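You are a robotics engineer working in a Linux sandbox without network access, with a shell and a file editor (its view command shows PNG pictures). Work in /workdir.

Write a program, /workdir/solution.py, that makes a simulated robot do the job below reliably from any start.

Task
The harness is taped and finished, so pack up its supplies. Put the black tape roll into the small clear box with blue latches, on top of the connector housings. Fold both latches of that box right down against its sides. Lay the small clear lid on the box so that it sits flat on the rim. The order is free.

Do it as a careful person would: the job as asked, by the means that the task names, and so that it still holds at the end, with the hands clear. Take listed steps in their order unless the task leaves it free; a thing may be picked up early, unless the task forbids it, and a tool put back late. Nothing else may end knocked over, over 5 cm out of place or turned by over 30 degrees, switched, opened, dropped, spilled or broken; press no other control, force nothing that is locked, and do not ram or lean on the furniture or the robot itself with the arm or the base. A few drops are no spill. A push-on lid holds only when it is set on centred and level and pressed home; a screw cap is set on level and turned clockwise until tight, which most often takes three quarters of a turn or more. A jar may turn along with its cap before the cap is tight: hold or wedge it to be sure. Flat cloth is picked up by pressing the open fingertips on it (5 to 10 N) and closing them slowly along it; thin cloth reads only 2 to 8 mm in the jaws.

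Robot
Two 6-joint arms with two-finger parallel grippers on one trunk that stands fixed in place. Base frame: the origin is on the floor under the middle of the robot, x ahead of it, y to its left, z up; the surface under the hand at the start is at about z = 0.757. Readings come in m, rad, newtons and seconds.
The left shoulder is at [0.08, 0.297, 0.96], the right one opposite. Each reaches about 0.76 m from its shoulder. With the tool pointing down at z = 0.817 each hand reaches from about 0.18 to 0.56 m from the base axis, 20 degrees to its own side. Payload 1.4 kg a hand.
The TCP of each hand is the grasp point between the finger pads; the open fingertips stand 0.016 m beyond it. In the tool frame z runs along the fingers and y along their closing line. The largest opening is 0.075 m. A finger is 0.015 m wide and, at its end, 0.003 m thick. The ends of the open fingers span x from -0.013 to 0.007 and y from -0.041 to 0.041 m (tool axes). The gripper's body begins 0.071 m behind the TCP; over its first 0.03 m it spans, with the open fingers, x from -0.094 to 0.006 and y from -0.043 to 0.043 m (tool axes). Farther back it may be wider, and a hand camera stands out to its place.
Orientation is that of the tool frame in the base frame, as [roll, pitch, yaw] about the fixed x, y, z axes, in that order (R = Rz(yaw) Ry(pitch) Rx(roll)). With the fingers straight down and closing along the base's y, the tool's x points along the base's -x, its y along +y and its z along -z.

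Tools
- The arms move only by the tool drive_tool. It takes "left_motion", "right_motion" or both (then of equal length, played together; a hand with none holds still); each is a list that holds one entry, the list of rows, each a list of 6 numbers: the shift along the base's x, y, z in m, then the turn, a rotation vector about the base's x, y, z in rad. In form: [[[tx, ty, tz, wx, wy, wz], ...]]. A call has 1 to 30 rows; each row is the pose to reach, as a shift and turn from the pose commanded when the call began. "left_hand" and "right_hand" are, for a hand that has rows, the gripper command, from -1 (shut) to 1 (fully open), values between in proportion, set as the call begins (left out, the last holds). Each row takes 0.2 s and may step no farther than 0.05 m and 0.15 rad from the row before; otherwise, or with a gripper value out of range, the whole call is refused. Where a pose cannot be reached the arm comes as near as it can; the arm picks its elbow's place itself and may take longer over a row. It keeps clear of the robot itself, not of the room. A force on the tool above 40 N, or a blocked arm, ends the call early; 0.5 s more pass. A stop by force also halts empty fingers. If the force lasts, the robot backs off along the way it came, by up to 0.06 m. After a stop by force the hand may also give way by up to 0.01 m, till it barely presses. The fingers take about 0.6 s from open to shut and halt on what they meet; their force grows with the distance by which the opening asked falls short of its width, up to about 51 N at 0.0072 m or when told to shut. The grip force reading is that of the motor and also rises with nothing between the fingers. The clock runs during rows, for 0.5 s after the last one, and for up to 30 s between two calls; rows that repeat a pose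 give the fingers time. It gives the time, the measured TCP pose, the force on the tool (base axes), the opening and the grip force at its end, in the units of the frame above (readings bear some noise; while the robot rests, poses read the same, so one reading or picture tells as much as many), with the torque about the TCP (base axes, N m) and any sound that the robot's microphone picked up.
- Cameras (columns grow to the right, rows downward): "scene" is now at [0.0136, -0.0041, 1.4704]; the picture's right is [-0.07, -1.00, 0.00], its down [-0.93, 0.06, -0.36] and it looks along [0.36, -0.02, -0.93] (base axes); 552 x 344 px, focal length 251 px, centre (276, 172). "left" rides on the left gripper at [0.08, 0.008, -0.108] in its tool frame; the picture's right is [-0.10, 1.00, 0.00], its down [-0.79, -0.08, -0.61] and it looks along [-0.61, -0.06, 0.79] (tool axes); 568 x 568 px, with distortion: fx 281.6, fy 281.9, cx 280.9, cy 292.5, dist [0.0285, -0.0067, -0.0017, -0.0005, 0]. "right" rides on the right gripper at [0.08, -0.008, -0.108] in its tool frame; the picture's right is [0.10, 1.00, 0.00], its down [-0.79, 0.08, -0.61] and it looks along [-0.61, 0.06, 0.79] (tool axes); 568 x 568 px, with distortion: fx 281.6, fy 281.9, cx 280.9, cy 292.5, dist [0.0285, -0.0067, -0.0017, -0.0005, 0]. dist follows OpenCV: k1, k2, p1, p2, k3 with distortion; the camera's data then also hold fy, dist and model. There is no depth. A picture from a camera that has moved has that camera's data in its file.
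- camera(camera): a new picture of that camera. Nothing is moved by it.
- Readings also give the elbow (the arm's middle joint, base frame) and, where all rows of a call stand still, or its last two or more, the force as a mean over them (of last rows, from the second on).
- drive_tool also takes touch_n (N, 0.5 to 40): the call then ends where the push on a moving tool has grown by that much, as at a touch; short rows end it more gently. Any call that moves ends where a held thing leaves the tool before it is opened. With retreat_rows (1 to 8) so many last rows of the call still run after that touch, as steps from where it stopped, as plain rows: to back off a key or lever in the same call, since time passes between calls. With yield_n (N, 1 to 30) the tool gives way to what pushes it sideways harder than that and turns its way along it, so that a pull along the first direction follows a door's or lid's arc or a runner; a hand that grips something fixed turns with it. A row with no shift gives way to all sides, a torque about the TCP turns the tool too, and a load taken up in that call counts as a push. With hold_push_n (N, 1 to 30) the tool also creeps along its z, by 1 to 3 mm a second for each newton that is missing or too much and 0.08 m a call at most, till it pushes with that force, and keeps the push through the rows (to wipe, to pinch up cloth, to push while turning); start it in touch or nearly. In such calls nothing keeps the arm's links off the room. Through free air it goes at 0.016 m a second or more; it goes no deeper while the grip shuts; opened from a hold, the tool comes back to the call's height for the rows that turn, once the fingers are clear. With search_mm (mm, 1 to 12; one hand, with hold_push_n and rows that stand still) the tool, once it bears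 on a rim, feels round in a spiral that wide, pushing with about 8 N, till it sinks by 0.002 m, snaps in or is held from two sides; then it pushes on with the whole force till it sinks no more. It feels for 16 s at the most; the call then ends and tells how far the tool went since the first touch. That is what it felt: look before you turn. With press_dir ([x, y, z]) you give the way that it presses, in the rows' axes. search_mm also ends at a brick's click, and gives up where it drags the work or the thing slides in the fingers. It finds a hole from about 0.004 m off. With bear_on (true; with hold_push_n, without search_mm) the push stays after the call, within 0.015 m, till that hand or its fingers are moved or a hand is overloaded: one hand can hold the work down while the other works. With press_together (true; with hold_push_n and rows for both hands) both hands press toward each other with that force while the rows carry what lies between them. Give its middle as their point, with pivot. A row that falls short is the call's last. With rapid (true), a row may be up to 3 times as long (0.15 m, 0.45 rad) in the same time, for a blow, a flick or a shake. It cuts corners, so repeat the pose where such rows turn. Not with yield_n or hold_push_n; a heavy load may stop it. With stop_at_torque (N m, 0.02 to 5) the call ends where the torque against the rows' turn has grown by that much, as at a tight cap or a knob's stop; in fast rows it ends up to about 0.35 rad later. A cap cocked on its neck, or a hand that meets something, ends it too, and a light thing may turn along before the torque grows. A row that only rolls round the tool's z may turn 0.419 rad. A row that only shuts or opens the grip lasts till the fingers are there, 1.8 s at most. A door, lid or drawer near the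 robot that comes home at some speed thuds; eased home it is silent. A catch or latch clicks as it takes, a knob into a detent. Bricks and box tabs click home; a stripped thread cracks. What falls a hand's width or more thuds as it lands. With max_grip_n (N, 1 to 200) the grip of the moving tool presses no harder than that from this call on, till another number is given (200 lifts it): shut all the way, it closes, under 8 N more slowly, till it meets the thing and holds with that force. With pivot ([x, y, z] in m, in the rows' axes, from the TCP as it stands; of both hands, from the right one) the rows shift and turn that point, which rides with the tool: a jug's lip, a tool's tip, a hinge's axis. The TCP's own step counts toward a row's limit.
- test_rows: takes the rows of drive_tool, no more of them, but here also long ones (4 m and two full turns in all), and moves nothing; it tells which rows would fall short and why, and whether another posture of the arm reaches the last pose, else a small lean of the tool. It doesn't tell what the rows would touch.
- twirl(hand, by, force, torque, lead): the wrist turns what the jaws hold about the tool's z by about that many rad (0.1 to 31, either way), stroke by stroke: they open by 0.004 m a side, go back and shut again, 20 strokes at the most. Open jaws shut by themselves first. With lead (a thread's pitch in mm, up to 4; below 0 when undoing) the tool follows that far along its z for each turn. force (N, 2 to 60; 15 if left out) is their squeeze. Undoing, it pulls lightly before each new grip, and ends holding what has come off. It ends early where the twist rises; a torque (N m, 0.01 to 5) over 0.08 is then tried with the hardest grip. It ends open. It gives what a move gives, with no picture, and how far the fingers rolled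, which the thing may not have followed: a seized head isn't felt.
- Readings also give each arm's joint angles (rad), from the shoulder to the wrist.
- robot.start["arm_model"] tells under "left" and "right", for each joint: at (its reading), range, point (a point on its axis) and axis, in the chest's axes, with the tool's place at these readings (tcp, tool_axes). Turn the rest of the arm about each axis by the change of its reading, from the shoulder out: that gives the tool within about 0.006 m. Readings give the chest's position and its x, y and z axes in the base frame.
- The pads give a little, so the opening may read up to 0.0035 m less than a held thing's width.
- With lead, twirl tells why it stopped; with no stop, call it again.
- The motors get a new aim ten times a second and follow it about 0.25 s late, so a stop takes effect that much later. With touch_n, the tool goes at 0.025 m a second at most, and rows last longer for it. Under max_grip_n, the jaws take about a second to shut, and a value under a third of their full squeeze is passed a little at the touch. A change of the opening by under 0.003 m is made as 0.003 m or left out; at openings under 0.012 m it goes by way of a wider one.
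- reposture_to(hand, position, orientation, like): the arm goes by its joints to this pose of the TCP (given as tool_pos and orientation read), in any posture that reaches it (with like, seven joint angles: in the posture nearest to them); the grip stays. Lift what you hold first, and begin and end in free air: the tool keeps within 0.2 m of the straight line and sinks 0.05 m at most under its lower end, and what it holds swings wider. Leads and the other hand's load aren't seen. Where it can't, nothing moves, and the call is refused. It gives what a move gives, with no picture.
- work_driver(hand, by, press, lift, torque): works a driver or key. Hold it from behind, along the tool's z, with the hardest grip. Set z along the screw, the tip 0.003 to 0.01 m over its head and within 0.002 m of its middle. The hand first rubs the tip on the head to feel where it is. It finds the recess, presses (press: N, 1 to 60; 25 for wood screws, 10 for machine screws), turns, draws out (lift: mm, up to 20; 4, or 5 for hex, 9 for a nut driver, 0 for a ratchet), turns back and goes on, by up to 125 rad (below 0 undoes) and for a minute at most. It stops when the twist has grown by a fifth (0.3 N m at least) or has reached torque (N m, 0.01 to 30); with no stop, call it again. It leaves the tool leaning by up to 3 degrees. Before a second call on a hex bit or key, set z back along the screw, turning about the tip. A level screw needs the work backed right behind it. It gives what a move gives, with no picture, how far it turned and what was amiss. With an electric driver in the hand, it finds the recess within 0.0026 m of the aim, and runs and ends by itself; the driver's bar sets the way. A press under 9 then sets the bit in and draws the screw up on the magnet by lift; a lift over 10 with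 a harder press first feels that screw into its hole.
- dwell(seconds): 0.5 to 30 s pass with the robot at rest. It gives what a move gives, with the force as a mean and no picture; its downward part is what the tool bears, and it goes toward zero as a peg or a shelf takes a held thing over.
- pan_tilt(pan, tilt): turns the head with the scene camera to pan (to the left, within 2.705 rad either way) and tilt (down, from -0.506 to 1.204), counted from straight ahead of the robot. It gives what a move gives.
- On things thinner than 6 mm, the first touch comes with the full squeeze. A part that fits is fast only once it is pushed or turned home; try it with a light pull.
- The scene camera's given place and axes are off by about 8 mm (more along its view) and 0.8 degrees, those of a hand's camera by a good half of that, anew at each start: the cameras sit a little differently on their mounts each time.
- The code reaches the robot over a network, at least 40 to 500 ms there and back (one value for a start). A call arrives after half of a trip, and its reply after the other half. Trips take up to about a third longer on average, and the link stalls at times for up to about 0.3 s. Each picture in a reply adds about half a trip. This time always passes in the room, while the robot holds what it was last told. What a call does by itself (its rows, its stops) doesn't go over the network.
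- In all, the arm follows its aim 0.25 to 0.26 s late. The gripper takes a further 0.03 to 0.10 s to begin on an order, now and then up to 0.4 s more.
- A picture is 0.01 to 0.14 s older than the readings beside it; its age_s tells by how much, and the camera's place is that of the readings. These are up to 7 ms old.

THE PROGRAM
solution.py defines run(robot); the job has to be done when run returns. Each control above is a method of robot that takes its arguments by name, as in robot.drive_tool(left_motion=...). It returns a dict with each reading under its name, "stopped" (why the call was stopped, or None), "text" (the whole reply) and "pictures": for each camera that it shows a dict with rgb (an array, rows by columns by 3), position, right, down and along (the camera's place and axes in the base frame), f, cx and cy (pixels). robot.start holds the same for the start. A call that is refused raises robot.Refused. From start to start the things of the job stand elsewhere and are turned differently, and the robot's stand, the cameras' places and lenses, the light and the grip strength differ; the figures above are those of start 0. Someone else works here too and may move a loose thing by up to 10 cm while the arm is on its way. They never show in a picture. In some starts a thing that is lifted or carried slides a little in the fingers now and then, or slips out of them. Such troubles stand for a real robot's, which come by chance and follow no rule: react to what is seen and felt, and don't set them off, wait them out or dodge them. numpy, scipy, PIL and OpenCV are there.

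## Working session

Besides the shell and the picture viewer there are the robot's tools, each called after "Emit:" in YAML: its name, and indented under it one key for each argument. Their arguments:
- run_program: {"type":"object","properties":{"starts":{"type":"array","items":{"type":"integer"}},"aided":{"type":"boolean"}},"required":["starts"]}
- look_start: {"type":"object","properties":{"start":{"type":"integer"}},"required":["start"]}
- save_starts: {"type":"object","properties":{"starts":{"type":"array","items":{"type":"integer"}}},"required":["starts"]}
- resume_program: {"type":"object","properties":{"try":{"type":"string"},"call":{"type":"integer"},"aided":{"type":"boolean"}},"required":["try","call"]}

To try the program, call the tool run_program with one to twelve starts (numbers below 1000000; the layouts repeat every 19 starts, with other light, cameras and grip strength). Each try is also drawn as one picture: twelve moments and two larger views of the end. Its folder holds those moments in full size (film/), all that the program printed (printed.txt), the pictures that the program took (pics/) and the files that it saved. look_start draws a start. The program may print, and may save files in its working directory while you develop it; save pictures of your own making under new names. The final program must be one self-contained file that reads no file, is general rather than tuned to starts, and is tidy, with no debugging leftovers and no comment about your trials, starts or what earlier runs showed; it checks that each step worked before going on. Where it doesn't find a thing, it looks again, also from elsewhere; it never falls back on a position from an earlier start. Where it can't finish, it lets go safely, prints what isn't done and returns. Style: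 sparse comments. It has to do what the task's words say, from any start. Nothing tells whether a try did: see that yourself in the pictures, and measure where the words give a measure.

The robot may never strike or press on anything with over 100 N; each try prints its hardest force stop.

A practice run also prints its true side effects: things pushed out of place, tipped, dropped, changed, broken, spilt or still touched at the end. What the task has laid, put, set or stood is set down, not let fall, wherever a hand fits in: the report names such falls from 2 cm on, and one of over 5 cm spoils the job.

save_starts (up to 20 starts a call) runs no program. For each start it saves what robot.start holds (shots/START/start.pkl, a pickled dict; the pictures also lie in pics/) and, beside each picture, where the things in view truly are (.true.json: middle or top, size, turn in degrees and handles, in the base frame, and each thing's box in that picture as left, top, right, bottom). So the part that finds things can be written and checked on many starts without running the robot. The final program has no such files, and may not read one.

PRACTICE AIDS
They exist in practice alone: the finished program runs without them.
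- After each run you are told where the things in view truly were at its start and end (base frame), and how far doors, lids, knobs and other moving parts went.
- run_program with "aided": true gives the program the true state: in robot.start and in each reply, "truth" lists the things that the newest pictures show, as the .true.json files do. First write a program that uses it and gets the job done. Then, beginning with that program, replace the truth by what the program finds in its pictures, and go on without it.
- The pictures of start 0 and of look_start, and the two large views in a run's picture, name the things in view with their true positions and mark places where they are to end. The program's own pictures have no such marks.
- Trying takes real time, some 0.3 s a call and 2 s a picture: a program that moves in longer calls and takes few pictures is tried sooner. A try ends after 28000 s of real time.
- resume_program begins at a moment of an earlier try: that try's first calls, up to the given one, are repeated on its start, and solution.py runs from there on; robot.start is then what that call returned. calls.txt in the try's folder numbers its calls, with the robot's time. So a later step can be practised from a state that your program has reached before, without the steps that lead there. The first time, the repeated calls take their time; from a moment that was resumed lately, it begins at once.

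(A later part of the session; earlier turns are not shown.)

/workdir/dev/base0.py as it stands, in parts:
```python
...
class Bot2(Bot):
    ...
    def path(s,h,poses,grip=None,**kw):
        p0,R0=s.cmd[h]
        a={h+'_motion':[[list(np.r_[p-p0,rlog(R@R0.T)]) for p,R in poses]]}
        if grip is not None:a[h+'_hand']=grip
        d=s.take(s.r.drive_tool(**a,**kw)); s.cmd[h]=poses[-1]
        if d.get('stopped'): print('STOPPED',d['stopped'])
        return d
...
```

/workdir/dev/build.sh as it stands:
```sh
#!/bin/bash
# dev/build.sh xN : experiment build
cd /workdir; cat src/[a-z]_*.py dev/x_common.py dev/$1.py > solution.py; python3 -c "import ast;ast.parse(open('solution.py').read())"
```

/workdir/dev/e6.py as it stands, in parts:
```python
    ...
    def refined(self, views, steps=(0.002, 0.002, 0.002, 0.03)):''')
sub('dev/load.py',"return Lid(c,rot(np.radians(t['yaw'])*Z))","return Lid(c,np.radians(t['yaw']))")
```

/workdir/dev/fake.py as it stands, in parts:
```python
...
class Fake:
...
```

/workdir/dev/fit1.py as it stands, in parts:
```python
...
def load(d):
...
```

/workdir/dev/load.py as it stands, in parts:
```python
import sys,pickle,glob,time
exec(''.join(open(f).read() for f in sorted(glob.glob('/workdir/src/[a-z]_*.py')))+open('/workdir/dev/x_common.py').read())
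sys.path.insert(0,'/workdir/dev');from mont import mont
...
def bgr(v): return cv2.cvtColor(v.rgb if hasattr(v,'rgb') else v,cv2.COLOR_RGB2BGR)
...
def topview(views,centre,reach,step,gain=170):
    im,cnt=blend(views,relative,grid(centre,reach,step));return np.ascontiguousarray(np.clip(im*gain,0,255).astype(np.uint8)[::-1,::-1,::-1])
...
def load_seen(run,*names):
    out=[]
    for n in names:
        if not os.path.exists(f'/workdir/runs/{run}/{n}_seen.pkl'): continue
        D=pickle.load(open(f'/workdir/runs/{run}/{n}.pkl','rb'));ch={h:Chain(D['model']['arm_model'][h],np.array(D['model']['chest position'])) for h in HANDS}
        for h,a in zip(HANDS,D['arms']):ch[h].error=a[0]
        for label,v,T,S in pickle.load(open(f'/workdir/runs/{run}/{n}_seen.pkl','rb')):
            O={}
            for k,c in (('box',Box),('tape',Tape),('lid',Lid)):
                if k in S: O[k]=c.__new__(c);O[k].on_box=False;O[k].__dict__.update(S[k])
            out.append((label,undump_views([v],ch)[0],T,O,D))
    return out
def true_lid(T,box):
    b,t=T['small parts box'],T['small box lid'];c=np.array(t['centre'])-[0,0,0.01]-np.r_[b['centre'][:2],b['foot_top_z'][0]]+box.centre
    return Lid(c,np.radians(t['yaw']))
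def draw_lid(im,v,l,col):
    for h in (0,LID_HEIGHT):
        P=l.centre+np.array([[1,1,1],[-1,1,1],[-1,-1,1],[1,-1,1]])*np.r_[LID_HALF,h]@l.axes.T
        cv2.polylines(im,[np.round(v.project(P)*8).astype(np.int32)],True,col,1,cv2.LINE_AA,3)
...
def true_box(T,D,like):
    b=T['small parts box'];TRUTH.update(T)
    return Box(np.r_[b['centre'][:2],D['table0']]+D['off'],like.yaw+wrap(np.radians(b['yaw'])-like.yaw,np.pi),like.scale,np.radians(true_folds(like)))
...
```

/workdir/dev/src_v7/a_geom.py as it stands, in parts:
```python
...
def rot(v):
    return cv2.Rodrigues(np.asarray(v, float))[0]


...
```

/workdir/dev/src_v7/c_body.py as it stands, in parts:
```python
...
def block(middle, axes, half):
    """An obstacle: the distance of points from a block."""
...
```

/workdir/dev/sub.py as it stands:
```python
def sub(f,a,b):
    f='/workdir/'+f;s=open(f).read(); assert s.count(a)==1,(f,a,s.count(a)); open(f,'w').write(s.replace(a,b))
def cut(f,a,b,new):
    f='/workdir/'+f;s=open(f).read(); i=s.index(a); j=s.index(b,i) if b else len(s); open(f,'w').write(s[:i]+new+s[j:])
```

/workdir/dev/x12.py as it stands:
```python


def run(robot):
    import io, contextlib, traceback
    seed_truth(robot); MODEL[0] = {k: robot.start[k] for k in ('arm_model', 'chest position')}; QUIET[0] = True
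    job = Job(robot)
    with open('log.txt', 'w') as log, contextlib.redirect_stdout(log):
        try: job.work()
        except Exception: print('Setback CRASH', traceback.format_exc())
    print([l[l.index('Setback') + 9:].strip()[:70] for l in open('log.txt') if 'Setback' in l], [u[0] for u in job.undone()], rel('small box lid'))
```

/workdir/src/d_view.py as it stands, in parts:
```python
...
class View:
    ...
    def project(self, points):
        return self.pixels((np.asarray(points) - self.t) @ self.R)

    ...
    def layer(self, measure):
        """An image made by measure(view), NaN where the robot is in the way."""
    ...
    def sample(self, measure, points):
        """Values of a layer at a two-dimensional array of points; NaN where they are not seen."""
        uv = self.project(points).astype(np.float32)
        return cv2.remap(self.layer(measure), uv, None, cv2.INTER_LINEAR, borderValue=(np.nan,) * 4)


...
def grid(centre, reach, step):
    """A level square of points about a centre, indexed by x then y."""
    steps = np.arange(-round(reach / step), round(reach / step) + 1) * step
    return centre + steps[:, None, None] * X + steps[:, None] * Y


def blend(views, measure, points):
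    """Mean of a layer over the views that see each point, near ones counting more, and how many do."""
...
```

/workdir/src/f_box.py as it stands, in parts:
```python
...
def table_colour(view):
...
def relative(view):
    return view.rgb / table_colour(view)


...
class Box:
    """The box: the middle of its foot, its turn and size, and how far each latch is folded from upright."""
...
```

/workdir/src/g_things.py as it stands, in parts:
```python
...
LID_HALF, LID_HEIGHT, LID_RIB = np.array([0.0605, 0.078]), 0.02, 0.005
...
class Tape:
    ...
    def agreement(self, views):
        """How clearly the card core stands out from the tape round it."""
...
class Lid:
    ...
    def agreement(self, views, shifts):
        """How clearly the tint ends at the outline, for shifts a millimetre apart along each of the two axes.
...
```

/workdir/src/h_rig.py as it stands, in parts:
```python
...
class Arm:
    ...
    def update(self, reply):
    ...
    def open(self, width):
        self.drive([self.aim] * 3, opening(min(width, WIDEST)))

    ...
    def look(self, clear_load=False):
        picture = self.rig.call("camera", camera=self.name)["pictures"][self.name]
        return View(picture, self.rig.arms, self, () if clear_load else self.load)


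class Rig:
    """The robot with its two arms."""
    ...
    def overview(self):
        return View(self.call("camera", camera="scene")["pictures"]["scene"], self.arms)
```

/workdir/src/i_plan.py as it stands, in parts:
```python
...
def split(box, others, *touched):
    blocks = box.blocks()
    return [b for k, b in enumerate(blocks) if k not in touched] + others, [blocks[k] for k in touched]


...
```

```bash
cd /workdir && cp solution.py dev/final_v1.py && cat > dev/x17.py <<'EOF'


ROUNDS = 9
EOF
cat dev/x12.py >> dev/x17.py; bash dev/build.sh x17
```

```text
(no output)
```

Emit:
run_program:
  starts: [191,197]
  aided: true

```text
start 191: the program ran to its end; ended at 1100 s after 504 calls; force stops 0; side effects: insulating tape was let fall 2 cm into its place; picture: runs/050_start191/film.png
truly, at the start (base frame, m): left latch of the small parts box middle [0.555, 0.182, 0.825], turned to 180.0 degrees (shut 0.0, open 180.0); right latch of the small parts box middle [0.436, 0.222, 0.825], turned to 180.0 degrees (shut 0.0, open 180.0); insulating tape middle [0.665, -0.026, 0.77], turned 11.0 degrees; small parts box middle [0.495, 0.202, 0.789], turned 161.0 degrees; small box lid middle [0.339, 0.052, 0.771], turned 57.0 degrees; small box rim top [0.495, 0.202, 0.816], turned 161.0 degrees; connector housing middle [0.471, 0.227, 0.77], turned -100.0 degrees; connector housing middle [0.462, 0.198, 0.77], turned -90.0 degrees; connector housing middle [0.452, 0.169, 0.77], turned 138.0 degrees; connector housing middle [0.481, 0.255, 0.77], turned 90.0 degrees; connector housing middle [0.5, 0.217, 0.77], turned -180.0 degrees; connector housing middle [0.49, 0.188, 0.77], turned 161.0 degrees; connector housing middle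 [0.481, 0.159, 0.77], turned -130.0 degrees; connector housing middle [0.51, 0.246, 0.77], turned 68.0 degrees; connector housing middle [0.519, 0.178, 0.77], turned -40.0 degrees; connector housing middle [0.529, 0.207, 0.77], turned 50.0 degrees
truly, at the end (base frame, m): left latch of the small parts box middle [0.558, 0.182, 0.796], turned to -0.0 degrees (shut 0.0, open 180.0); right latch of the small parts box middle [0.435, 0.224, 0.796], turned to -0.0 degrees (shut 0.0, open 180.0); insulating tape middle [0.502, 0.2, 0.784], turned 28.0 degrees; small parts box middle [0.496, 0.203, 0.789], turned 161.0 degrees; small box lid middle [0.493, 0.205, 0.826], turned -19.0 degrees; small box rim top [0.496, 0.203, 0.816], turned 161.0 degrees; connector housing middle [0.489, 0.253, 0.77], turned 89.0 degrees; connector housing middle [0.477, 0.227, 0.77], turned -99.0 degrees
truly, parts that move: left latch of the small parts box turns from 0 (shut) to 180 (open) degrees: 180 at the start, -0 to 180 on the way, -0 at the end; right latch of the small parts box turns from 0 (shut) to 180 (open) degrees: 180 at the start, -0 to 180 on the way, -0 at the end; tester power switch turns from -22 (shut) to 22 (open) degrees: -22 at the start, -22 to -22 on the way, -22 at the end; test button slides from 0 (shut) to 4 (open) mm: -0 at the start, -0 to -0 on the way, -0 at the end
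['the lid was not found.', 'the lid was not found.', 'the right arm did not get through: out of reach.', 'the lid was not found.', 'the lid has moved.'] []  lid 3 -1 z 65 yaw 0 tilt 0

start 197: the program ran to its end; ended at 985 s after 489 calls; force stops 0; side effects: none; picture: runs/050_start197/film.png
truly, at the start (base frame, m): left latch of the small parts box middle [0.632, -0.07, 0.819], turned to 180.0 degrees (shut 0.0, open 180.0); right latch of the small parts box middle [0.531, 0.005, 0.819], turned to 180.0 degrees (shut 0.0, open 180.0); insulating tape middle [0.591, -0.216, 0.764], turned 13.0 degrees; small parts box middle [0.582, -0.033, 0.783], turned 143.0 degrees; small box lid middle [0.342, -0.174, 0.765], turned 113.0 degrees; small box rim top [0.582, -0.033, 0.81], turned 143.0 degrees; grey lead terminal farther from the olive bench middle [0.516, -0.263, 0.757], turned 160.0 degrees; connector housing middle [0.53, -0.051, 0.764], turned 120.0 degrees; connector housing middle [0.554, -0.069, 0.764], turned -148.0 degrees; 6-way harness connector middle [0.588, 0.121, 0.76], turned -140.0 degrees; small black harness plug middle [0.579, 0.206, 0.758], turned 125.0 degrees; connector housing middle [0.548, -0.027, 0.764], turned -108.0 degrees; connector housing middle [0.566, -0.002, 0.764], turned -118.0 degrees; black-sleeved harness branch middle [0.595, 0.167, 0.757]; connector housing middle [0.579, -0.088, 0.764], turned -103.0 degrees; connector housing middle [0.585, 0.022, 0.764], turned 71.0 degrees
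truly, at the end (base frame, m): left latch of the small parts box middle [0.634, -0.072, 0.79], turned to -0.0 degrees (shut 0.0, open 180.0); right latch of the small parts box middle [0.53, 0.005, 0.79], turned to -0.0 degrees (shut 0.0, open 180.0); insulating tape middle [0.583, -0.035, 0.778], turned 43.0 degrees; small parts box middle [0.582, -0.033, 0.783], turned 143.0 degrees; small box lid middle [0.583, -0.034, 0.82], turned 144.0 degrees; small box rim top [0.582, -0.033, 0.81], turned 143.0 degrees
truly, parts that move: left latch of the small parts box turns from 0 (shut) to 180 (open) degrees: 180 at the start, -0 to 180 on the way, -0 at the end; right latch of the small parts box turns from 0 (shut) to 180 (open) degrees: 180 at the start, -0 to 180 on the way, -0 at the end; tester power switch turns from -22 (shut) to 22 (open) degrees: -22 at the start, -22 to -22 on the way, -22 at the end; test button slides from 0 (shut) to 4 (open) mm: -0 at the start, -0 to -0 on the way, -0 at the end
['the lid was not found.', 'the lid was not found.', 'the lid has moved.', 'the lid has moved.', 'the lid was not found.', 'the lid was not found.'] []  lid -1 0 z 65 yaw 1 tilt 0
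```

```bash
cd /workdir && for s in 191 197; do grep -v SNAP runs/050_start$s/log.txt | sed -n '/^obs1/,$p' | cut -c1-200; echo; done
```

```text
obs1 12 err -1 0 0.2 folds 1 -4 true 0 0 agree [0.91 0.81] box 495 202 161
  tape [-1. -0.  9.] 0.09 lid None | true tape -235 160 z 9 yaw 30 tilt 0  lid 99 193 z 10 yaw 76 tilt 0
Setback: the lid was not found.
obs2 12 err 0 0 0.2 folds 1 0 true 0 0 agree [0.71 0.81] box 495 202 161
  tape [-3. -1.  9.] 0.09 lid [  1.   0. -10.] -0.9 0.34 | true tape -235 160 z 9 yaw 30 tilt 0  lid 99 193 z 10 yaw 76 tilt 0
chk err 1 1 0.4 folds -0 -1 true 0 0 agree [0.94 0.89] box 495 202 161
took l w 2.7; held l w 2.7; chk err -1 1 -2.3 folds -0 -1 true 0 0 agree [0.74 0.77] box 494 201 162
pinched r w 9.0; tilted r w 8.6; chk err 2 4 -1.5 folds 54 -1 true 50 0 agree [0.77 0.89] box 492 202 161
chk err -1 5 -1.5 folds 53 -1 true 50 0 agree [0.87 0.92] box 492 202 161
2 a 42 o 7; 2 a 48 o 8; 5 a 49 o 10; 7 a 47 o 12; 10 a 46 o 14; 12 a 50 o 15; 15 a 72 o 23; 15 a 79 o 26; 17 a 87 o 24; 17 a 101 o 23; 17 a 103 o 21; 20 a 113 o 22; 20 a 113 o 20; 22 a 117 o 16; 25 a 
   TEXT 170 right hand out of reach, approached as far as the arm can: row 1 (row 1: the arm would meet the other arm; short by 0.034 m and 0.052 rad)
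Setback: the right arm did not get through: out of reach.
   TEXT 171 right hand out of reach, approached as far as the arm can: row 1 (row 1: the arm would meet the other arm; short by 0.02 m and 0.035 rad)
obs3 8 err -2 -0 -0.1 folds 115 -2 true 113 0 agree [0.72 0.76] box 490 201 161
  tape [ 4. -2.  7.] 0.09 lid [  0.   0. -10.] -0.3 0.39 | true tape -239 158 z 9 yaw 30 tilt 0  lid 94 190 z 10 yaw 76 tilt 0
chk err -4 2 0.3 folds 115 -3 true 113 0 agree [0.95 0.91] box 490 201 161
bite     l tip -10 -8 folds [180.   0.] w 20.7 F [ 1. -0.  5.] | box [0.496, 0.2] 162.0 tilt 12
flat     l tip -3 -16 folds [180.   0.] w 12.5 F [ 4. -1. -0.] | box [0.485, 0.203] 161.0 tilt 0
chk err -2 -0 0.2 folds 179 -4 true 180 0 agree [0.94 0.95] box 485 203 161
chk err -1 -1 0.2 folds 179 -4 true 180 0 agree [0.92 0.8 ] box 485 203 161
took l w 2.7; chk err -2 -3 -1.0 folds 179 -4 true 180 0 agree [0.93 0.77] box 486 208 140
chk err -1 0 -0.2 folds 180 -4 true 180 0 agree [0.95 0.78] box 486 208 140
took l w 2.7; held l w 2.7; chk err -2 -0 -0.2 folds 177 -3 true 180 0 agree [0.96 0.62] box 482 206 140
pinched r w 8.6; tilted r w 8.6; chk err 5 -2 -0.6 folds 177 72 true 180 66 agree [0.73 0.72] box 481 204 141
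chk err 6 3 -0.3 folds 177 71 true 180 66 agree [0.86 0.84] box 481 204 141
2 a 64 o 16; 2 a 73 o 15; 2 a 74 o 15; 5 a 75 o 17; 7 a 79 o 16; 10 a 80 o 18; 12 a 93 o 23; 12 a 97 o 18; 15 a 102 o 16; 17 a 108 o 17; 20 a 129 o 15; 20 a 134 o 8; 22 a 133 o 9; chk err 10 1 0.1 fol
chk err -1 -1 -0.1 folds 177 126 true 180 122 agree [0.96 0.93] box 480 204 141
bite     l tip -2 -6 folds [180. 180.] w 20.7 F [-2.  0.  8.] | box [0.482, 0.203] 142.0 tilt 14
flat     l tip -1 -14 folds [180. 180.] w 12.1 F [-1.  0.  0.] | box [0.484, 0.201] 142.0 tilt 0
chk err -1 -2 -1.0 folds 176 180 true 180 180 agree [0.93 0.83] box 484 201 142
obs4 8 err -1 0 -0.6 folds 176 179 true 180 180 agree [0.89 0.96] box 484 201 142
  tape [-1. -1.  6.] 0.15 lid [ -1.   1. -10.] -2.0 0.36 | true tape -282 67 z 9 yaw 49 tilt 0  lid 23 207 z 10 yaw -85 tilt 0
chk err -2 -0 -0.3 folds 180 178 true 180 180 agree [0.9  0.92] box 484 201 142
took l w 2.7; chk err -1 -3 -0.4 folds 179 178 true 180 180 agree [0.92 0.94] box 496 203 161
obs5 8 err 1 -2 -0.5 folds 175 182 true 180 180 agree [0.84 0.97] box 496 203 161
  tape [-1. -2.  7.] 0.14 lid [ -2.   0. -10.] -0.9 0.29 | true tape -234 162 z 9 yaw 30 tilt 0  lid 99 194 z 10 yaw 76 tilt 0
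tape (array([-1., -2.,  7.]), 0.0) (array([ 2., -0.,  9.]), 0.193) tape -234 162 z 9 yaw 30 tilt 0
grasped  l tipz 10.1 tape -234 164 z 9 yaw 30 tilt 0 w 56.2 F [-5.  2.  1.] | box [0.496, 0.203] 161.0 tilt 0
chk err -1 -1 0.5 folds 176 182 true 180 180 agree [0.96 0.94] box 496 203 161
lowered  l tipz 35.7 tape -3 1 z 35 yaw 46 tilt 1 w 56.2 F [-1.  1.  2.] | box [0.496, 0.203] 161.0 tilt 0
obs6 8 err 4 -2 -0.3 folds 167 181 true 180 180 agree [0.73 0.89] box 496 203 161
  tape [7. 3. 5.] 0.10 lid None | true tape -7 1 z 23 yaw 47 tilt 0  lid 99 194 z 10 yaw 76 tilt 0
Setback: the lid was not found.
obs7 12 err -1 -1 -0.1 folds 178 179 true 180 180 agree [0.89 0.92] box 496 203 161
  tape [2. 4. 5.] 0.02 lid [  1.  -1. -10.] -0.3 0.32 | true tape -7 1 z 23 yaw 47 tilt 0  lid 99 194 z 10 yaw 76 tilt 0
lid 0.03 (array([ -2.,   0., -10.]), -0.3) (array([  1.,  -1., -10.]), -0.3)
Setback: the lid has moved.
obs8 8 err 0 -0 -0.3 folds 178 180 true 180 180 agree [0.87 0.98] box 496 203 161
  tape [3. 5. 5.] -0.00 lid [  0.   1. -10.] -0.9 0.3 | true tape -7 1 z 23 yaw 47 tilt 0  lid 99 194 z 10 yaw 76 tilt 0
lid 0.24 (array([  1.,   0., -10.]), -0.4) (array([  0.,   1., -10.]), -0.9)
grasped  l tipz 8.6  lid 97 191 z 10 yaw 76 tilt 0 w 5.5 F [ 1. -2. -0.] | box [0.496, 0.203] 161.0 tilt 0
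tape (array([-1., -3.,  3.]), 0.082) (array([3., 5., 5.]), -0.003) tape -7 1 z 23 yaw 47 tilt 0
over     l tipz 61.7  lid 4 0 z 67 yaw 0 tilt 1 w 5.5 F [-2.  2.  0.] | box [0.496, 0.203] 161.0 tilt 0
home     l tipz 59.0  lid 2 -2 z 65 yaw 0 tilt 0 w 5.5 F [-4.  0.  4.] | box [0.496, 0.203] 161.0 tilt 0

obs1 12 err -0 -0 0.5 folds -1 -4 true 0 0 agree [0.93 0.9 ] box 582 -33 143
  tape [ 0. -0.  8.] 0.16 lid None | true tape -117 141 z 9 yaw 50 tilt 0  lid 107 257 z 10 yaw -30 tilt 0
Setback: the lid was not found.
obs2 12 err -0 -0 0.3 folds -1 -4 true 0 0 agree [0.92 0.92] box 582 -33 143
  tape [ 0. -0.  9.] 0.19 lid [ 4. -2. -8.] 1.0 0.31 | true tape -117 141 z 9 yaw 50 tilt 0  lid 107 257 z 10 yaw -30 tilt 0
chk err 1 0 0.9 folds -1 -3 true 0 0 agree [0.97 0.98] box 582 -33 143
took l w 2.5; held l w 2.5; chk err 3 1 -1.8 folds -1 -3 true 0 0 agree [0.79 0.81] box 582 -33 144
pinched r w 8.7; tilted r w 8.5; chk err -0 -0 0.6 folds 56 -3 true 69 0 agree [0.77 0.96] box 580 -33 143
chk err 4 1 0.7 folds 56 -3 true 69 0 agree [0.77 0.91] box 580 -34 143
2 a 58 o 15; 2 a 60 o 15; 5 a 61 o 17; 7 a 62 o 17; 10 a 63 o 18; 12 a 92 o 23; 12 a 97 o 23; 15 a 111 o 22; 15 a 117 o 20; 17 a 141 o 19; chk err 4 1 -0.6 folds 142 -2 true 143 0 agree [0.96 0.95] bo
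chk err -5 -4 -2.1 folds 143 -1 true 143 0 agree [0.8  0.73] box 581 -34 144
bite     r tip -1 -14 folds [166.   0.] w 18.4 F [2. 2. 2.] | box [0.578, -0.031] 141.0 tilt 2
flat     r tip -4 -12 folds [180.   0.] w 12.2 F [ 3.  1. -0.] | box [0.579, -0.031] 142.0 tilt 0
chk err -4 -2 -0.1 folds 179 -2 true 180 0 agree [0.83 0.87] box 580 -31 142
chk err 2 -1 0.6 folds 179 -2 true 180 0 agree [0.96 0.99] box 580 -31 142
took l w 2.5; held l w 2.5; chk err 3 4 0.2 folds 179 -1 true 180 0 agree [0.79 0.54] box 579 -32 143
pinched r w 8.4; tilted r w 8.5; chk err -0 -4 2.8 folds 179 58 true 180 49 agree [0.8  0.43] box 579 -32 143
chk err -2 1 -1.0 folds 179 58 true 180 49 agree [0.75 0.7 ] box 579 -32 143
2 a 31 o 18; 5 a 42 o 18; 5 a 43 o 18; 7 a 44 o 19; 10 a 46 o 19; 12 a 49 o 22; 15 a 85 o 30; 15 a 125 o 27; 15 a 160 o 17; chk err 3 -3 -1.3 folds 179 148 true 180 146 agree [0.73 0.8 ] box 579 -32 1
chk err -1 -6 -0.1 folds 177 149 true 180 146 agree [0.96 0.76] box 578 -32 143
bite     r tip 1 -15 folds [180. 162.] w 18.1 F [ 5.  1. -1.] | box [0.584, -0.036] 144.0 tilt 0
flat     r tip -3 -10 folds [180. 180.] w 11.5 F [-7. -1.  0.] | box [0.582, -0.033] 143.0 tilt 0
chk err 2 -1 0.6 folds 178 181 true 180 180 agree [0.88 0.81] box 582 -33 143
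obs3 8 err 0 -0 0.7 folds 178 179 true 180 180 agree [0.93 0.98] box 582 -33 143
  tape [ 1. -1.  8.] 0.24 lid [ 2. -1. -8.] 1.6 0.29 | true tape -117 141 z 9 yaw 50 tilt 0  lid 107 257 z 10 yaw -30 tilt 0
tape (array([ 1., -1.,  8.]), 0.226) (array([ 1., -1.,  8.]), 0.24) tape -117 141 z 9 yaw 50 tilt 0
grasped  r tipz 5.9 tape -117 142 z 9 yaw 50 tilt 0 w 55.4 F [-0. -0.  1.] | box [0.582, -0.033] 143.0 tilt 0
chk err 1 -1 0.7 folds 180 179 true 180 180 agree [0.94 0.93] box 582 -33 143
lowered  r tipz 19.5 tape -2 2 z 23 yaw 80 tilt 1 w 55.4 F [-0.  0.  1.] | box [0.582, -0.033] 143.0 tilt 0
obs4 8 err -0 -1 0.7 folds 179 179 true 180 180 agree [0.93 1.  ] box 582 -33 143
  tape [-0. -1.  8.] 0.21 lid [ 3. -2. -8.] 1.0 0.3 | true tape -2 1 z 23 yaw 80 tilt 0  lid 107 257 z 10 yaw -30 tilt 0
lid 0.12 (array([ 5., -1., -8.]), 0.2) (array([ 3., -2., -8.]), 1.0)
Setback: the lid has moved.
obs5 8 err -0 -1 0.8 folds 178 180 true 180 180 agree [0.94 0.99] box 582 -33 143
  tape [-0. -1.  8.] 0.20 lid [ 1. -3. -8.] 1.0 0.32 | true tape -2 1 z 23 yaw 80 tilt 0  lid 107 257 z 10 yaw -30 tilt 0
lid 0.21 (array([ 6., -3., -8.]), 0.2) (array([ 1., -3., -8.]), 1.0)
Setback: the lid has moved.
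obs6 8 err -0 -1 0.7 folds 178 181 true 180 180 agree [0.94 1.  ] box 582 -33 143
  tape [-0. -0.  8.] 0.24 lid None | true tape -2 1 z 23 yaw 80 tilt 0  lid 107 257 z 10 yaw -30 tilt 0
Setback: the lid was not found.
obs7 12 err -1 -0 0.8 folds 179 180 true 180 180 agree [0.95 1.  ] box 582 -33 143
  tape [-1.  0.  8.] 0.16 lid None | true tape -2 1 z 23 yaw 80 tilt 0  lid 107 257 z 10 yaw -30 tilt 0
Setback: the lid was not found.
obs8 12 err -0 -1 0.9 folds 175 180 true 180 180 agree [0.94 0.99] box 582 -33 143
  tape [-0. -0.  8.] 0.18 lid [ 1.  2. -8.] 0.4 0.31 | true tape -2 1 z 23 yaw 80 tilt 0  lid 107 257 z 10 yaw -30 tilt 0
lid 0.23 (array([ 2.,  2., -8.]), 0.4) (array([ 1.,  2., -8.]), 0.4)
grasped  r tipz 11.7  lid 106 255 z 10 yaw -30 tilt 0 w 5.3 F [ 0.  1. -0.] | box [0.582, -0.033] 143.0 tilt 0
tape (array([-0., -1.,  9.]), 0.07) (array([-0., -0.,  8.]), 0.069) tape -2 1 z 23 yaw 80 tilt 0
over     r tipz 70.9  lid -1 1 z 69 yaw 0 tilt 2 w 5.3 F [-2. -0. -0.] | box [0.582, -0.033] 143.0 tilt 0
home     r tipz 65.4  lid -1 0 z 65 yaw 1 tilt 0 w 5.3 F [-6. -3.  1.] | box [0.582, -0.033] 143.0 tilt 0
```

```bash
cd /workdir && export OMP_NUM_THREADS=1 OPENBLAS_NUM_THREADS=1 && python3 - <<'EOF'
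import sys; sys.path.insert(0,'/workdir/dev')
from sub import *
sub('dev/load.py',"O[k].on_box=False;O[k].__dict__.update(S[k])","O[k].__dict__.update(S[k]);O[k].on_box=S[k].get('on_box',S[k].get('box'))")
EOF
cat > dev/t60.py <<'EOF'
exec(open('/workdir/dev/load.py').read())
ims=[]
for run,n in (('050_start191',1),('050_start191',6),('050_start197',1),('050_start197',6),('048_start32',2)):
    A=[a for a in load_seen(run,'obs%d'%n) if a[0]=='obs'];V=[a[1] for a in A];T=A[-1][2];D=A[0][4]
    box=Box(**D['job']['box'][1]);tl=true_lid(T,true_box(T,D,box))
    c=tl.centre+0.01*Z
    a=topview(V,c,0.15,0.001)
    t=blend(V,tint,grid(c,0.15,0.001));t=np.where(t[1]>0,t[0],np.nan)[::-1,::-1]
    b=cv2.applyColorMap(np.clip(np.nan_to_num(t)*70+100,0,255).astype(np.uint8),cv2.COLORMAP_JET);b[np.isnan(t)]=0
    v=min(V,key=lambda v:np.linalg.norm(v.project(c)-[284,200]))
    ims+=[np.vstack([a,b,cv2.resize(bgr(v),(301,301))])]
    print(tl.agreement(V,np.arange(-0.001,0.0015,0.001)).T*100)
cv2.imwrite('/workdir/dev/a.png',np.hstack(ims))
EOF
python3 dev/t60.py
```

```text
[[26.7 28.6 29.7]
 [24.  21.9 17.6]]
[[27.5 30.9 31.2]
 [20.8 20.3 20.6]]
[[13.5 12.  11.9]
 [19.5 16.9 15.4]]
[[19.8 16.2 13.2]
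 [17.6 19.2 20.9]]
[[45.3 56.7 63.5]
 [49.6 44.3 34.8]]
```

View /workdir/dev/a.png

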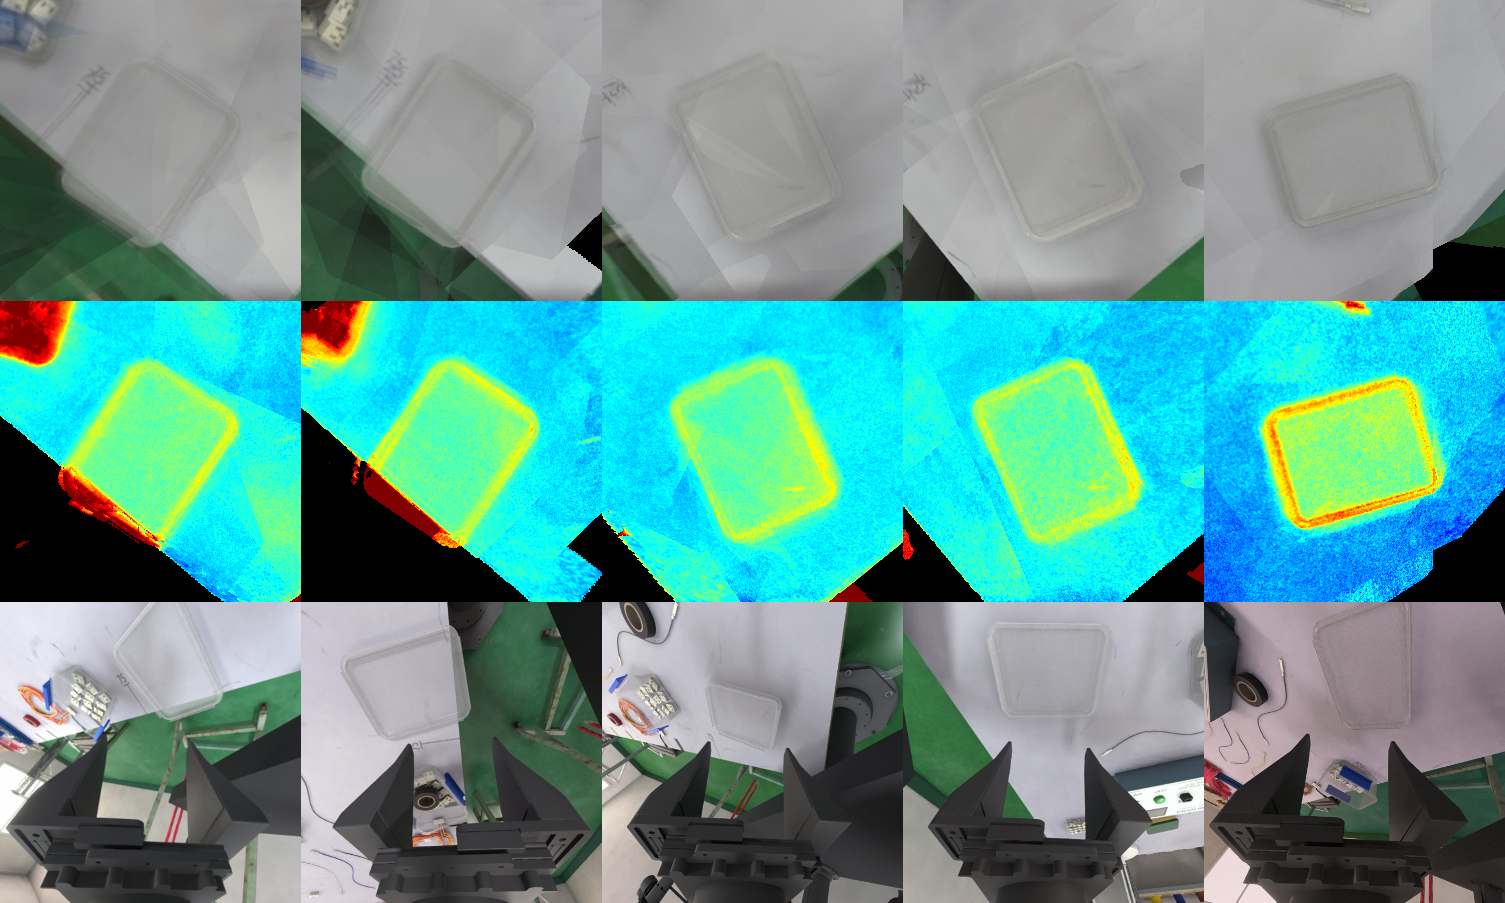

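Emit:
save_starts:
  starts: [1000,1001,1002,1003,1004,1005,1006,1007,1008,1009,1010,1011,1012,1013,1014,1015,1016,1017,191,197]

```text
shots/1000: start.pkl, pics/000_scene.true.json, pics/000_right.true.json, pics/000_left.true.json
shots/1001: start.pkl, pics/000_scene.true.json, pics/000_right.true.json, pics/000_left.true.json
shots/1002: start.pkl, pics/000_scene.true.json, pics/000_right.true.json, pics/000_left.true.json
shots/1003: start.pkl, pics/000_scene.true.json, pics/000_right.true.json, pics/000_left.true.json
shots/1004: start.pkl, pics/000_scene.true.json, pics/000_right.true.json, pics/000_left.true.json
shots/1005: start.pkl, pics/000_scene.true.json, pics/000_right.true.json, pics/000_left.true.json
shots/1006: start.pkl, pics/000_scene.true.json, pics/000_right.true.json, pics/000_left.true.json
shots/1007: start.pkl, pics/000_scene.true.json, pics/000_right.true.json, pics/000_left.true.json
shots/1008: start.pkl, pics/000_scene.true.json, pics/000_right.true.json, pics/000_left.true.json
shots/1009: start.pkl, pics/000_scene.true.json, pics/000_right.true.json, pics/000_left.true.json
shots/1010: start.pkl, pics/000_scene.true.json, pics/000_right.true.json, pics/000_left.true.json
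shots/1011: start.pkl, pics/000_scene.true.json, pics/000_right.true.json, pics/000_left.true.json
shots/1012: start.pkl, pics/000_scene.true.json, pics/000_right.true.json, pics/000_left.true.json
shots/1013: start.pkl, pics/000_scene.true.json, pics/000_right.true.json, pics/000_left.true.json
shots/1014: start.pkl, pics/000_scene.true.json, pics/000_right.true.json, pics/000_left.true.json
shots/1015: start.pkl, pics/000_scene.true.json, pics/000_right.true.json, pics/000_left.true.json
shots/1016: start.pkl, pics/000_scene.true.json, pics/000_right.true.json, pics/000_left.true.json
shots/1017: start.pkl, pics/000_scene.true.json, pics/000_right.true.json, pics/000_left.true.json
shots/191: start.pkl, pics/000_scene.true.json, pics/000_right.true.json, pics/000_left.true.json
shots/197: start.pkl, pics/000_scene.true.json, pics/000_right.true.json, pics/000_left.true.json
```

Emit:
save_starts:
  starts: [1020,1021,1022,1023,1024,1025,1026,1027,1028,1029,1030,1031,1032,1033,1034,1035,1036,1037,1038,1039]

```text
shots/1020: start.pkl, pics/000_scene.true.json, pics/000_right.true.json, pics/000_left.true.json
shots/1021: start.pkl, pics/000_scene.true.json, pics/000_right.true.json, pics/000_left.true.json
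shots/1022: start.pkl, pics/000_scene.true.json, pics/000_right.true.json, pics/000_left.true.json
shots/1023: start.pkl, pics/000_scene.true.json, pics/000_right.true.json, pics/000_left.true.json
shots/1024: start.pkl, pics/000_scene.true.json, pics/000_right.true.json, pics/000_left.true.json
shots/1025: start.pkl, pics/000_scene.true.json, pics/000_right.true.json, pics/000_left.true.json
shots/1026: start.pkl, pics/000_scene.true.json, pics/000_right.true.json, pics/000_left.true.json
shots/1027: start.pkl, pics/000_scene.true.json, pics/000_right.true.json, pics/000_left.true.json
shots/1028: start.pkl, pics/000_scene.true.json, pics/000_right.true.json, pics/000_left.true.json
shots/1029: start.pkl, pics/000_scene.true.json, pics/000_right.true.json, pics/000_left.true.json
shots/1030: start.pkl, pics/000_scene.true.json, pics/000_right.true.json, pics/000_left.true.json
shots/1031: start.pkl, pics/000_scene.true.json, pics/000_right.true.json, pics/000_left.true.json
shots/1032: start.pkl, pics/000_scene.true.json, pics/000_right.true.json, pics/000_left.true.json
shots/1033: start.pkl, pics/000_scene.true.json, pics/000_right.true.json, pics/000_left.true.json
shots/1034: start.pkl, pics/000_scene.true.json, pics/000_right.true.json, pics/000_left.true.json
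shots/1035: start.pkl, pics/000_scene.true.json, pics/000_right.true.json, pics/000_left.true.json
shots/1036: start.pkl, pics/000_scene.true.json, pics/000_right.true.json, pics/000_left.true.json
shots/1037: start.pkl, pics/000_scene.true.json, pics/000_right.true.json, pics/000_left.true.json
shots/1038: start.pkl, pics/000_scene.true.json, pics/000_right.true.json, pics/000_left.true.json
shots/1039: start.pkl, pics/000_scene.true.json, pics/000_right.true.json, pics/000_left.true.json
```

```bash
cd /workdir && ls shots/191 shots/191/pics && python3 - <<'EOF'
import json,glob,os
for d in sorted(glob.glob('shots/*'),key=lambda d:int(d.split('/')[1])):
    T={}
    for f in glob.glob(d+'/pics/*.true.json'):
        j=json.load(open(f)); j=j if isinstance(j,list) else j.get('things',j)
        for t in j: T[t['name']]=t
    print(d[6:],*[T.get(n,{}).get('size') for n in ('small box lid','small parts box','insulating tape')],end=' | ')
EOF
```

```text
shots/191:
pics
start.pkl

shots/191/pics:
000_left.json
000_left.png
000_left.true.json
000_right.json
000_right.png
000_right.true.json
000_scene.json
000_scene.png
000_scene.true.json
0 [0.121, 0.156, 0.02] [0.115, 0.15, 0.055] [0.059, 0.059, 0.018] | 1 [0.121, 0.156, 0.02] [0.115, 0.15, 0.055] [0.059, 0.059, 0.018] | 2 [0.121, 0.156, 0.02] [0.115, 0.15, 0.055] [0.058, 0.058, 0.018] | 3 [0.121, 0.156, 0.02] [0.115, 0.15, 0.055] [0.062, 0.062, 0.019] | 4 [0.121, 0.156, 0.02] [0.115, 0.15, 0.055] [0.059, 0.059, 0.018] | 5 [0.121, 0.156, 0.02] [0.115, 0.15, 0.055] [0.057, 0.057, 0.018] | 6 [0.121, 0.156, 0.02] [0.115, 0.15, 0.055] [0.061, 0.061, 0.019] | 7 [0.121, 0.156, 0.02] [0.115, 0.15, 0.055] [0.058, 0.058, 0.018] | 8 [0.121, 0.156, 0.02] [0.115, 0.15, 0.055] [0.057, 0.057, 0.018] | 9 [0.121, 0.156, 0.02] [0.115, 0.15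, 0.055] [0.063, 0.063, 0.019] | 10 [0.121, 0.156, 0.02] [0.115, 0.15, 0.055] [0.062, 0.062, 0.019] | 11 [0.121, 0.156, 0.02] [0.115, 0.15, 0.055] [0.062, 0.062, 0.019] | 12 [0.121, 0.156, 0.02] [0.115, 0.15, 0.055] [0.065, 0.065, 0.02] | 13 [0.121, 0.156, 0.02] [0.115, 0.15, 0.055] [0.063, 0.063, 0.019] | 14 [0.121, 0.156, 0.02] [0.115, 0.15, 0.055] [0.064, 0.064, 0.02] | 15 [0.121, 0.156, 0.02] [0.115, 0.15, 0.055] [0.063, 0.063, 0.019] | 16 [0.121, 0.156, 0.02] [0.115, 0.15, 0.055] [0.065, 0.065, 0.02] | 17 [0.121, 0.156, 0.02] [0.115, 0.15, 0.055] [0.062, 0.062, 0.019] | 18 [0.121, 0.156, 0.02] [0.115, 0.15, 0.055] [0.063, 0.063, 0.019] | 19 [0.121, 0.156, 0.02] [0.115, 0.15, 0.055] [0.059, 0.059, 0.018] | 20 [0.121, 0.156, 0.02] [0.115, 0.15, 0.055] [0.059, 0.059, 0.018] | 21 [0.121, 0.156, 0.02] [0.115, 0.15, 0.055] [0.058, 0.058, 0.018] | 22 [0.121, 0.156, 0.02] [0.115, 0.15, 0.055] [0.062, 0.062, 0.019] | 23 [0.121, 0.156, 0.02] [0.115, 0.15, 0.055] [0.059, 0.059, 0.018] | 38 [0.121, 0.156, 0.02] [0.115, 0.15, 0.055] [0.059, 0.059, 0.018] | 39 [0.121, 0.156, 0.02] [0.115, 0.15, 0.055] [0.059, 0.059, 0.018] | 40 [0.121, 0.156, 0.02] [0.115, 0.15, 0.055] [0.058, 0.058, 0.018] | 41 [0.121, 0.156, 0.02] [0.115, 0.15, 0.055] [0.062, 0.062, 0.019] | 57 [0.121, 0.156, 0.02] [0.115, 0.15, 0.055] None | 58 [0.121, 0.156, 0.02] [0.115, 0.15, 0.055] [0.059, 0.059, 0.018] | 59 [0.121, 0.156, 0.02] [0.115, 0.15, 0.055] [0.058, 0.058, 0.018] | 76 [0.121, 0.156, 0.02] [0.115, 0.15, 0.055] [0.059, 0.059, 0.018] | 77 [0.121, 0.156, 0.02] [0.115, 0.15, 0.055] [0.059, 0.059, 0.018] | 95 [0.121, 0.156, 0.02] [0.115, 0.15, 0.055] [0.059, 0.059, 0.018] | 114 [0.121, 0.156, 0.02] [0.115, 0.15, 0.055] [0.059, 0.059, 0.018] | 191 [0.121, 0.156, 0.02] [0.115, 0.15, 0.055] [0.059, 0.059, 0.018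] | 197 [0.121, 0.156, 0.02] [0.115, 0.15, 0.055] [0.058, 0.058, 0.018] | 1000 [0.121, 0.156, 0.02] [0.115, 0.15, 0.055] [0.065, 0.065, 0.02] | 1001 [0.121, 0.156, 0.02] [0.115, 0.15, 0.055] [0.063, 0.063, 0.019] | 1002 [0.121, 0.156, 0.02] [0.115, 0.15, 0.055] [0.064, 0.064, 0.02] | 1003 [0.121, 0.156, 0.02] [0.115, 0.15, 0.055] [0.063, 0.063, 0.019] | 1004 [0.121, 0.156, 0.02] [0.115, 0.15, 0.055] [0.065, 0.065, 0.02] | 1005 [0.121, 0.156, 0.02] [0.115, 0.15, 0.055] [0.062, 0.062, 0.019] | 1006 [0.121, 0.156, 0.02] [0.115, 0.15, 0.055] [0.063, 0.063, 0.019] | 1007 [0.121, 0.156, 0.02] [0.115, 0.15, 0.055] [0.059, 0.059, 0.018] | 1008 [0.121, 0.156, 0.02] [0.115, 0.15, 0.055] [0.059, 0.059, 0.018] | 1009 [0.121, 0.156, 0.02] [0.115, 0.15, 0.055] [0.058, 0.058, 0.018] | 1010 [0.121, 0.156, 0.02] [0.115, 0.15, 0.055] [0.062, 0.062, 0.019] | 1011 [0.121, 0.156, 0.02] [0.115, 0.15, 0.055] [0.059, 0.059, 0.018] | 1012 [0.121, 0.156, 0.02] [0.115, 0.15, 0.055] [0.057, 0.057, 0.018] | 1013 [0.121, 0.156, 0.02] [0.115, 0.15, 0.055] [0.061, 0.061, 0.019] | 1014 [0.121, 0.156, 0.02] [0.115, 0.15, 0.055] [0.058, 0.058, 0.018] | 1015 [0.121, 0.156, 0.02] [0.115, 0.15, 0.055] [0.057, 0.057, 0.018] | 1016 [0.121, 0.156, 0.02] [0.115, 0.15, 0.055] [0.063, 0.063, 0.019] | 1017 [0.121, 0.156, 0.02] [0.115, 0.15, 0.055] [0.062, 0.062, 0.019] | 1020 [0.121, 0.156, 0.02] [0.115, 0.15, 0.055] [0.063, 0.063, 0.019] | 1021 [0.121, 0.156, 0.02] [0.115, 0.15, 0.055] [0.064, 0.064, 0.02] | 1022 [0.121, 0.156, 0.02] [0.115, 0.15, 0.055] [0.063, 0.063, 0.019] | 1023 [0.121, 0.156, 0.02] [0.115, 0.15, 0.055] [0.065, 0.065, 0.02] | 1024 [0.121, 0.156, 0.02] [0.115, 0.15, 0.055] [0.062, 0.062, 0.019] | 1025 [0.121, 0.156, 0.02] [0.115, 0.15, 0.055] [0.063, 0.063, 0.019] | 1026 [0.121, 0.156, 0.02] [0.115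, 0.15, 0.055] [0.059, 0.059, 0.018] | 1027 [0.121, 0.156, 0.02] [0.115, 0.15, 0.055] [0.059, 0.059, 0.018] | 1028 [0.121, 0.156, 0.02] [0.115, 0.15, 0.055] [0.058, 0.058, 0.018] | 1029 [0.121, 0.156, 0.02] [0.115, 0.15, 0.055] [0.062, 0.062, 0.019] | 1030 [0.121, 0.156, 0.02] [0.115, 0.15, 0.055] [0.059, 0.059, 0.018] | 1031 [0.121, 0.156, 0.02] [0.115, 0.15, 0.055] [0.057, 0.057, 0.018] | 1032 [0.121, 0.156, 0.02] [0.115, 0.15, 0.055] [0.061, 0.061, 0.019] | 1033 [0.121, 0.156, 0.02] [0.115, 0.15, 0.055] [0.058, 0.058, 0.018] | 1034 [0.121, 0.156, 0.02] [0.115, 0.15, 0.055] [0.057, 0.057, 0.018] | 1035 [0.121, 0.156, 0.02] [0.115, 0.15, 0.055] [0.063, 0.063, 0.019] | 1036 [0.121, 0.156, 0.02] [0.115, 0.15, 0.055] [0.062, 0.062, 0.019] | 1037 [0.121, 0.156, 0.02] [0.115, 0.15, 0.055] [0.062, 0.062, 0.019] | 1038 [0.121, 0.156, 0.02] [0.115, 0.15, 0.055] [0.065, 0.065, 0.02] | 1039 [0.121, 0.156, 0.02] [0.115, 0.15, 0.055] [0.063, 0.063, 0.019] | 
```

```bash
cd /workdir && export OMP_NUM_THREADS=1 OPENBLAS_NUM_THREADS=1 && cat > dev/t61.py <<'EOF'
exec(open('/workdir/dev/load.py').read());exec(open('/workdir/dev/fake.py').read())
import json
R=[]
for d in sorted(glob.glob('/workdir/shots/*'),key=lambda d:int(d.split('/')[-1])):
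    s=int(d.split('/')[-1]);T={}
    for f in glob.glob(d+'/pics/*.true.json'):
        j=json.load(open(f)); j=j if isinstance(j,list) else j.get('things',j)
        for t in j: T[t['name']]=t
    rig=Rig(Fake(s));t=T['small box lid'];c=np.array(t['centre']);ax=rot(np.radians(t['yaw'])*Z)
    best=None
    for v in (rig.overview(),rig.left.look(),rig.right.look()):
        P=grid(c,0.12,0.002);dist=block(c,ax,np.r_[LID_HALF,1])(P)
        lg=lambda v:np.log(relative(v)+0.05)
        a=v.sample(tint,P);b=v.sample(lg,P);i=(dist<-0.025)&np.isfinite(a);o=(dist>0.025)&np.isfinite(a)
        if i.sum()>500 and o.sum()>500:
            r=(np.median(a[i])-np.median(a[o]),*(np.median(b[i],0)-np.median(b[o],0)),*table_colour(v))
            if best is None or r[0]>best[0]: best=r
    if best: R.append((s,*best))
R=np.array(R);R=R[np.argsort(R[:,1])]
for r in R[:14].tolist()+R[-4:].tolist()+R[R[:,0]==191].tolist()+R[R[:,0]==197].tolist(): print(int(r[0]),int(r[0])%19,np.array(r[1:5])*100,r[5:])
print(np.percentile(R[:,1],[0,5,25,50,75,100])*100)
EOF
python3 dev/t61.py
cat > dev/t62.py <<'EOF'
exec(open('/workdir/dev/load.py').read())
ims=[]
for run,n in (('050_start197',6),('050_start191',6)):
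    A=[a for a in load_seen(run,'obs%d'%n) if a[0]=='obs'];V=[a[1] for a in A];T=A[-1][2];D=A[0][4]
    box=Box(**D['job']['box'][1]);tl=true_lid(T,true_box(T,D,box));print(D['job']['table']*1e3,D['table0']*1e3,D['off']*1e3,box.centre*1e3,box.scale)
    for v in V:
        im=bgr(v).copy();t=v.layer(tint);im=cv2.applyColorMap(np.clip(np.nan_to_num(cv2.blur(t,(3,3)))*70+100,0,255).astype(np.uint8),cv2.COLORMAP_JET);im[np.isnan(t)]=0
        draw_lid(im,v,tl,(0,0,0));u,w=v.project(tl.centre)
        if 0<u<568 and 0<w<400: ims.append(cv2.warpAffine(im,np.array([[1,0,150-u],[0,1,150-w]]),(300,300)))
ims=(ims+[0*ims[0]]*15)[:15]
cv2.imwrite('/workdir/dev/a.png',np.vstack([np.hstack(ims[i:i+5]) for i in (0,5,10)]))
EOF
python3 dev/t62.py
```

```text
1010 3 [43.4  1.1  1.2 -0.9] [178.0, 166.0, 181.0]
1008 1 [43.7 -1.7 -1.4 -2.5] [189.0, 189.0, 211.0]
1020 13 [45.4 -1.3 -1.6 -4.2] [179.0, 185.0, 199.0]
191 1 [47.1  2.   2.8  1.2] [229.0, 230.0, 244.0]
1005 17 [53.6 -5.7 -5.5 -7. ] [178.0, 182.0, 188.0]
197 7 [55.8 -6.4 -6.7 -9. ] [165.0, 159.0, 180.0]
1034 8 [58.  -3.9 -3.8 -5.8] [184.0, 186.0, 196.0]
1039 13 [58.  -2.9 -2.4 -4.2] [222.0, 212.0, 231.0]
57 0 [59.1  1.4  1.3 -1.2] [157.0, 162.0, 169.0]
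7 7 [60.3 -6.7 -7.  -9.6] [150.0, 147.0, 147.0]
77 1 [60.7 -0.6  0.6 -1.2] [199.0, 186.0, 200.0]
1029 3 [64.3  1.5  1.8 -0.5] [164.0, 157.0, 183.0]
58 1 [65.7 -0.9 -0.  -1.4] [196.0, 189.0, 198.0]
1031 5 [66.2 -0.5  0.1 -2.3] [173.0, 165.0, 167.0]
1003 15 [117.8   2.9   4.2   1.1] [176.0, 176.0, 203.0]
76 0 [120.1   3.1   4.7   0.1] [168.0, 162.0, 171.0]
1000 12 [126.6  -3.5  -2.4  -6.6] [186.0, 176.0, 187.0]
1007 0 [137.9  -8.6  -7.3 -11.5] [193.0, 181.0, 190.0]
191 1 [47.1  2.   2.8  1.2] [229.0, 230.0, 244.0]
197 7 [55.8 -6.4 -6.7 -9. ] [165.0, 159.0, 180.0]
[ 43.4  51.7  69.1  80.2  94.7 137.9]
752.5000000000001 755.0 [-5.3  3.2 -4.5] [576.5 -30.4 752.7] 0.99608081366479
762.5000000000001 761.0 [-16.1  -3.3   1.1] [483.9 197.2 762.9] 0.9996925501647566
```

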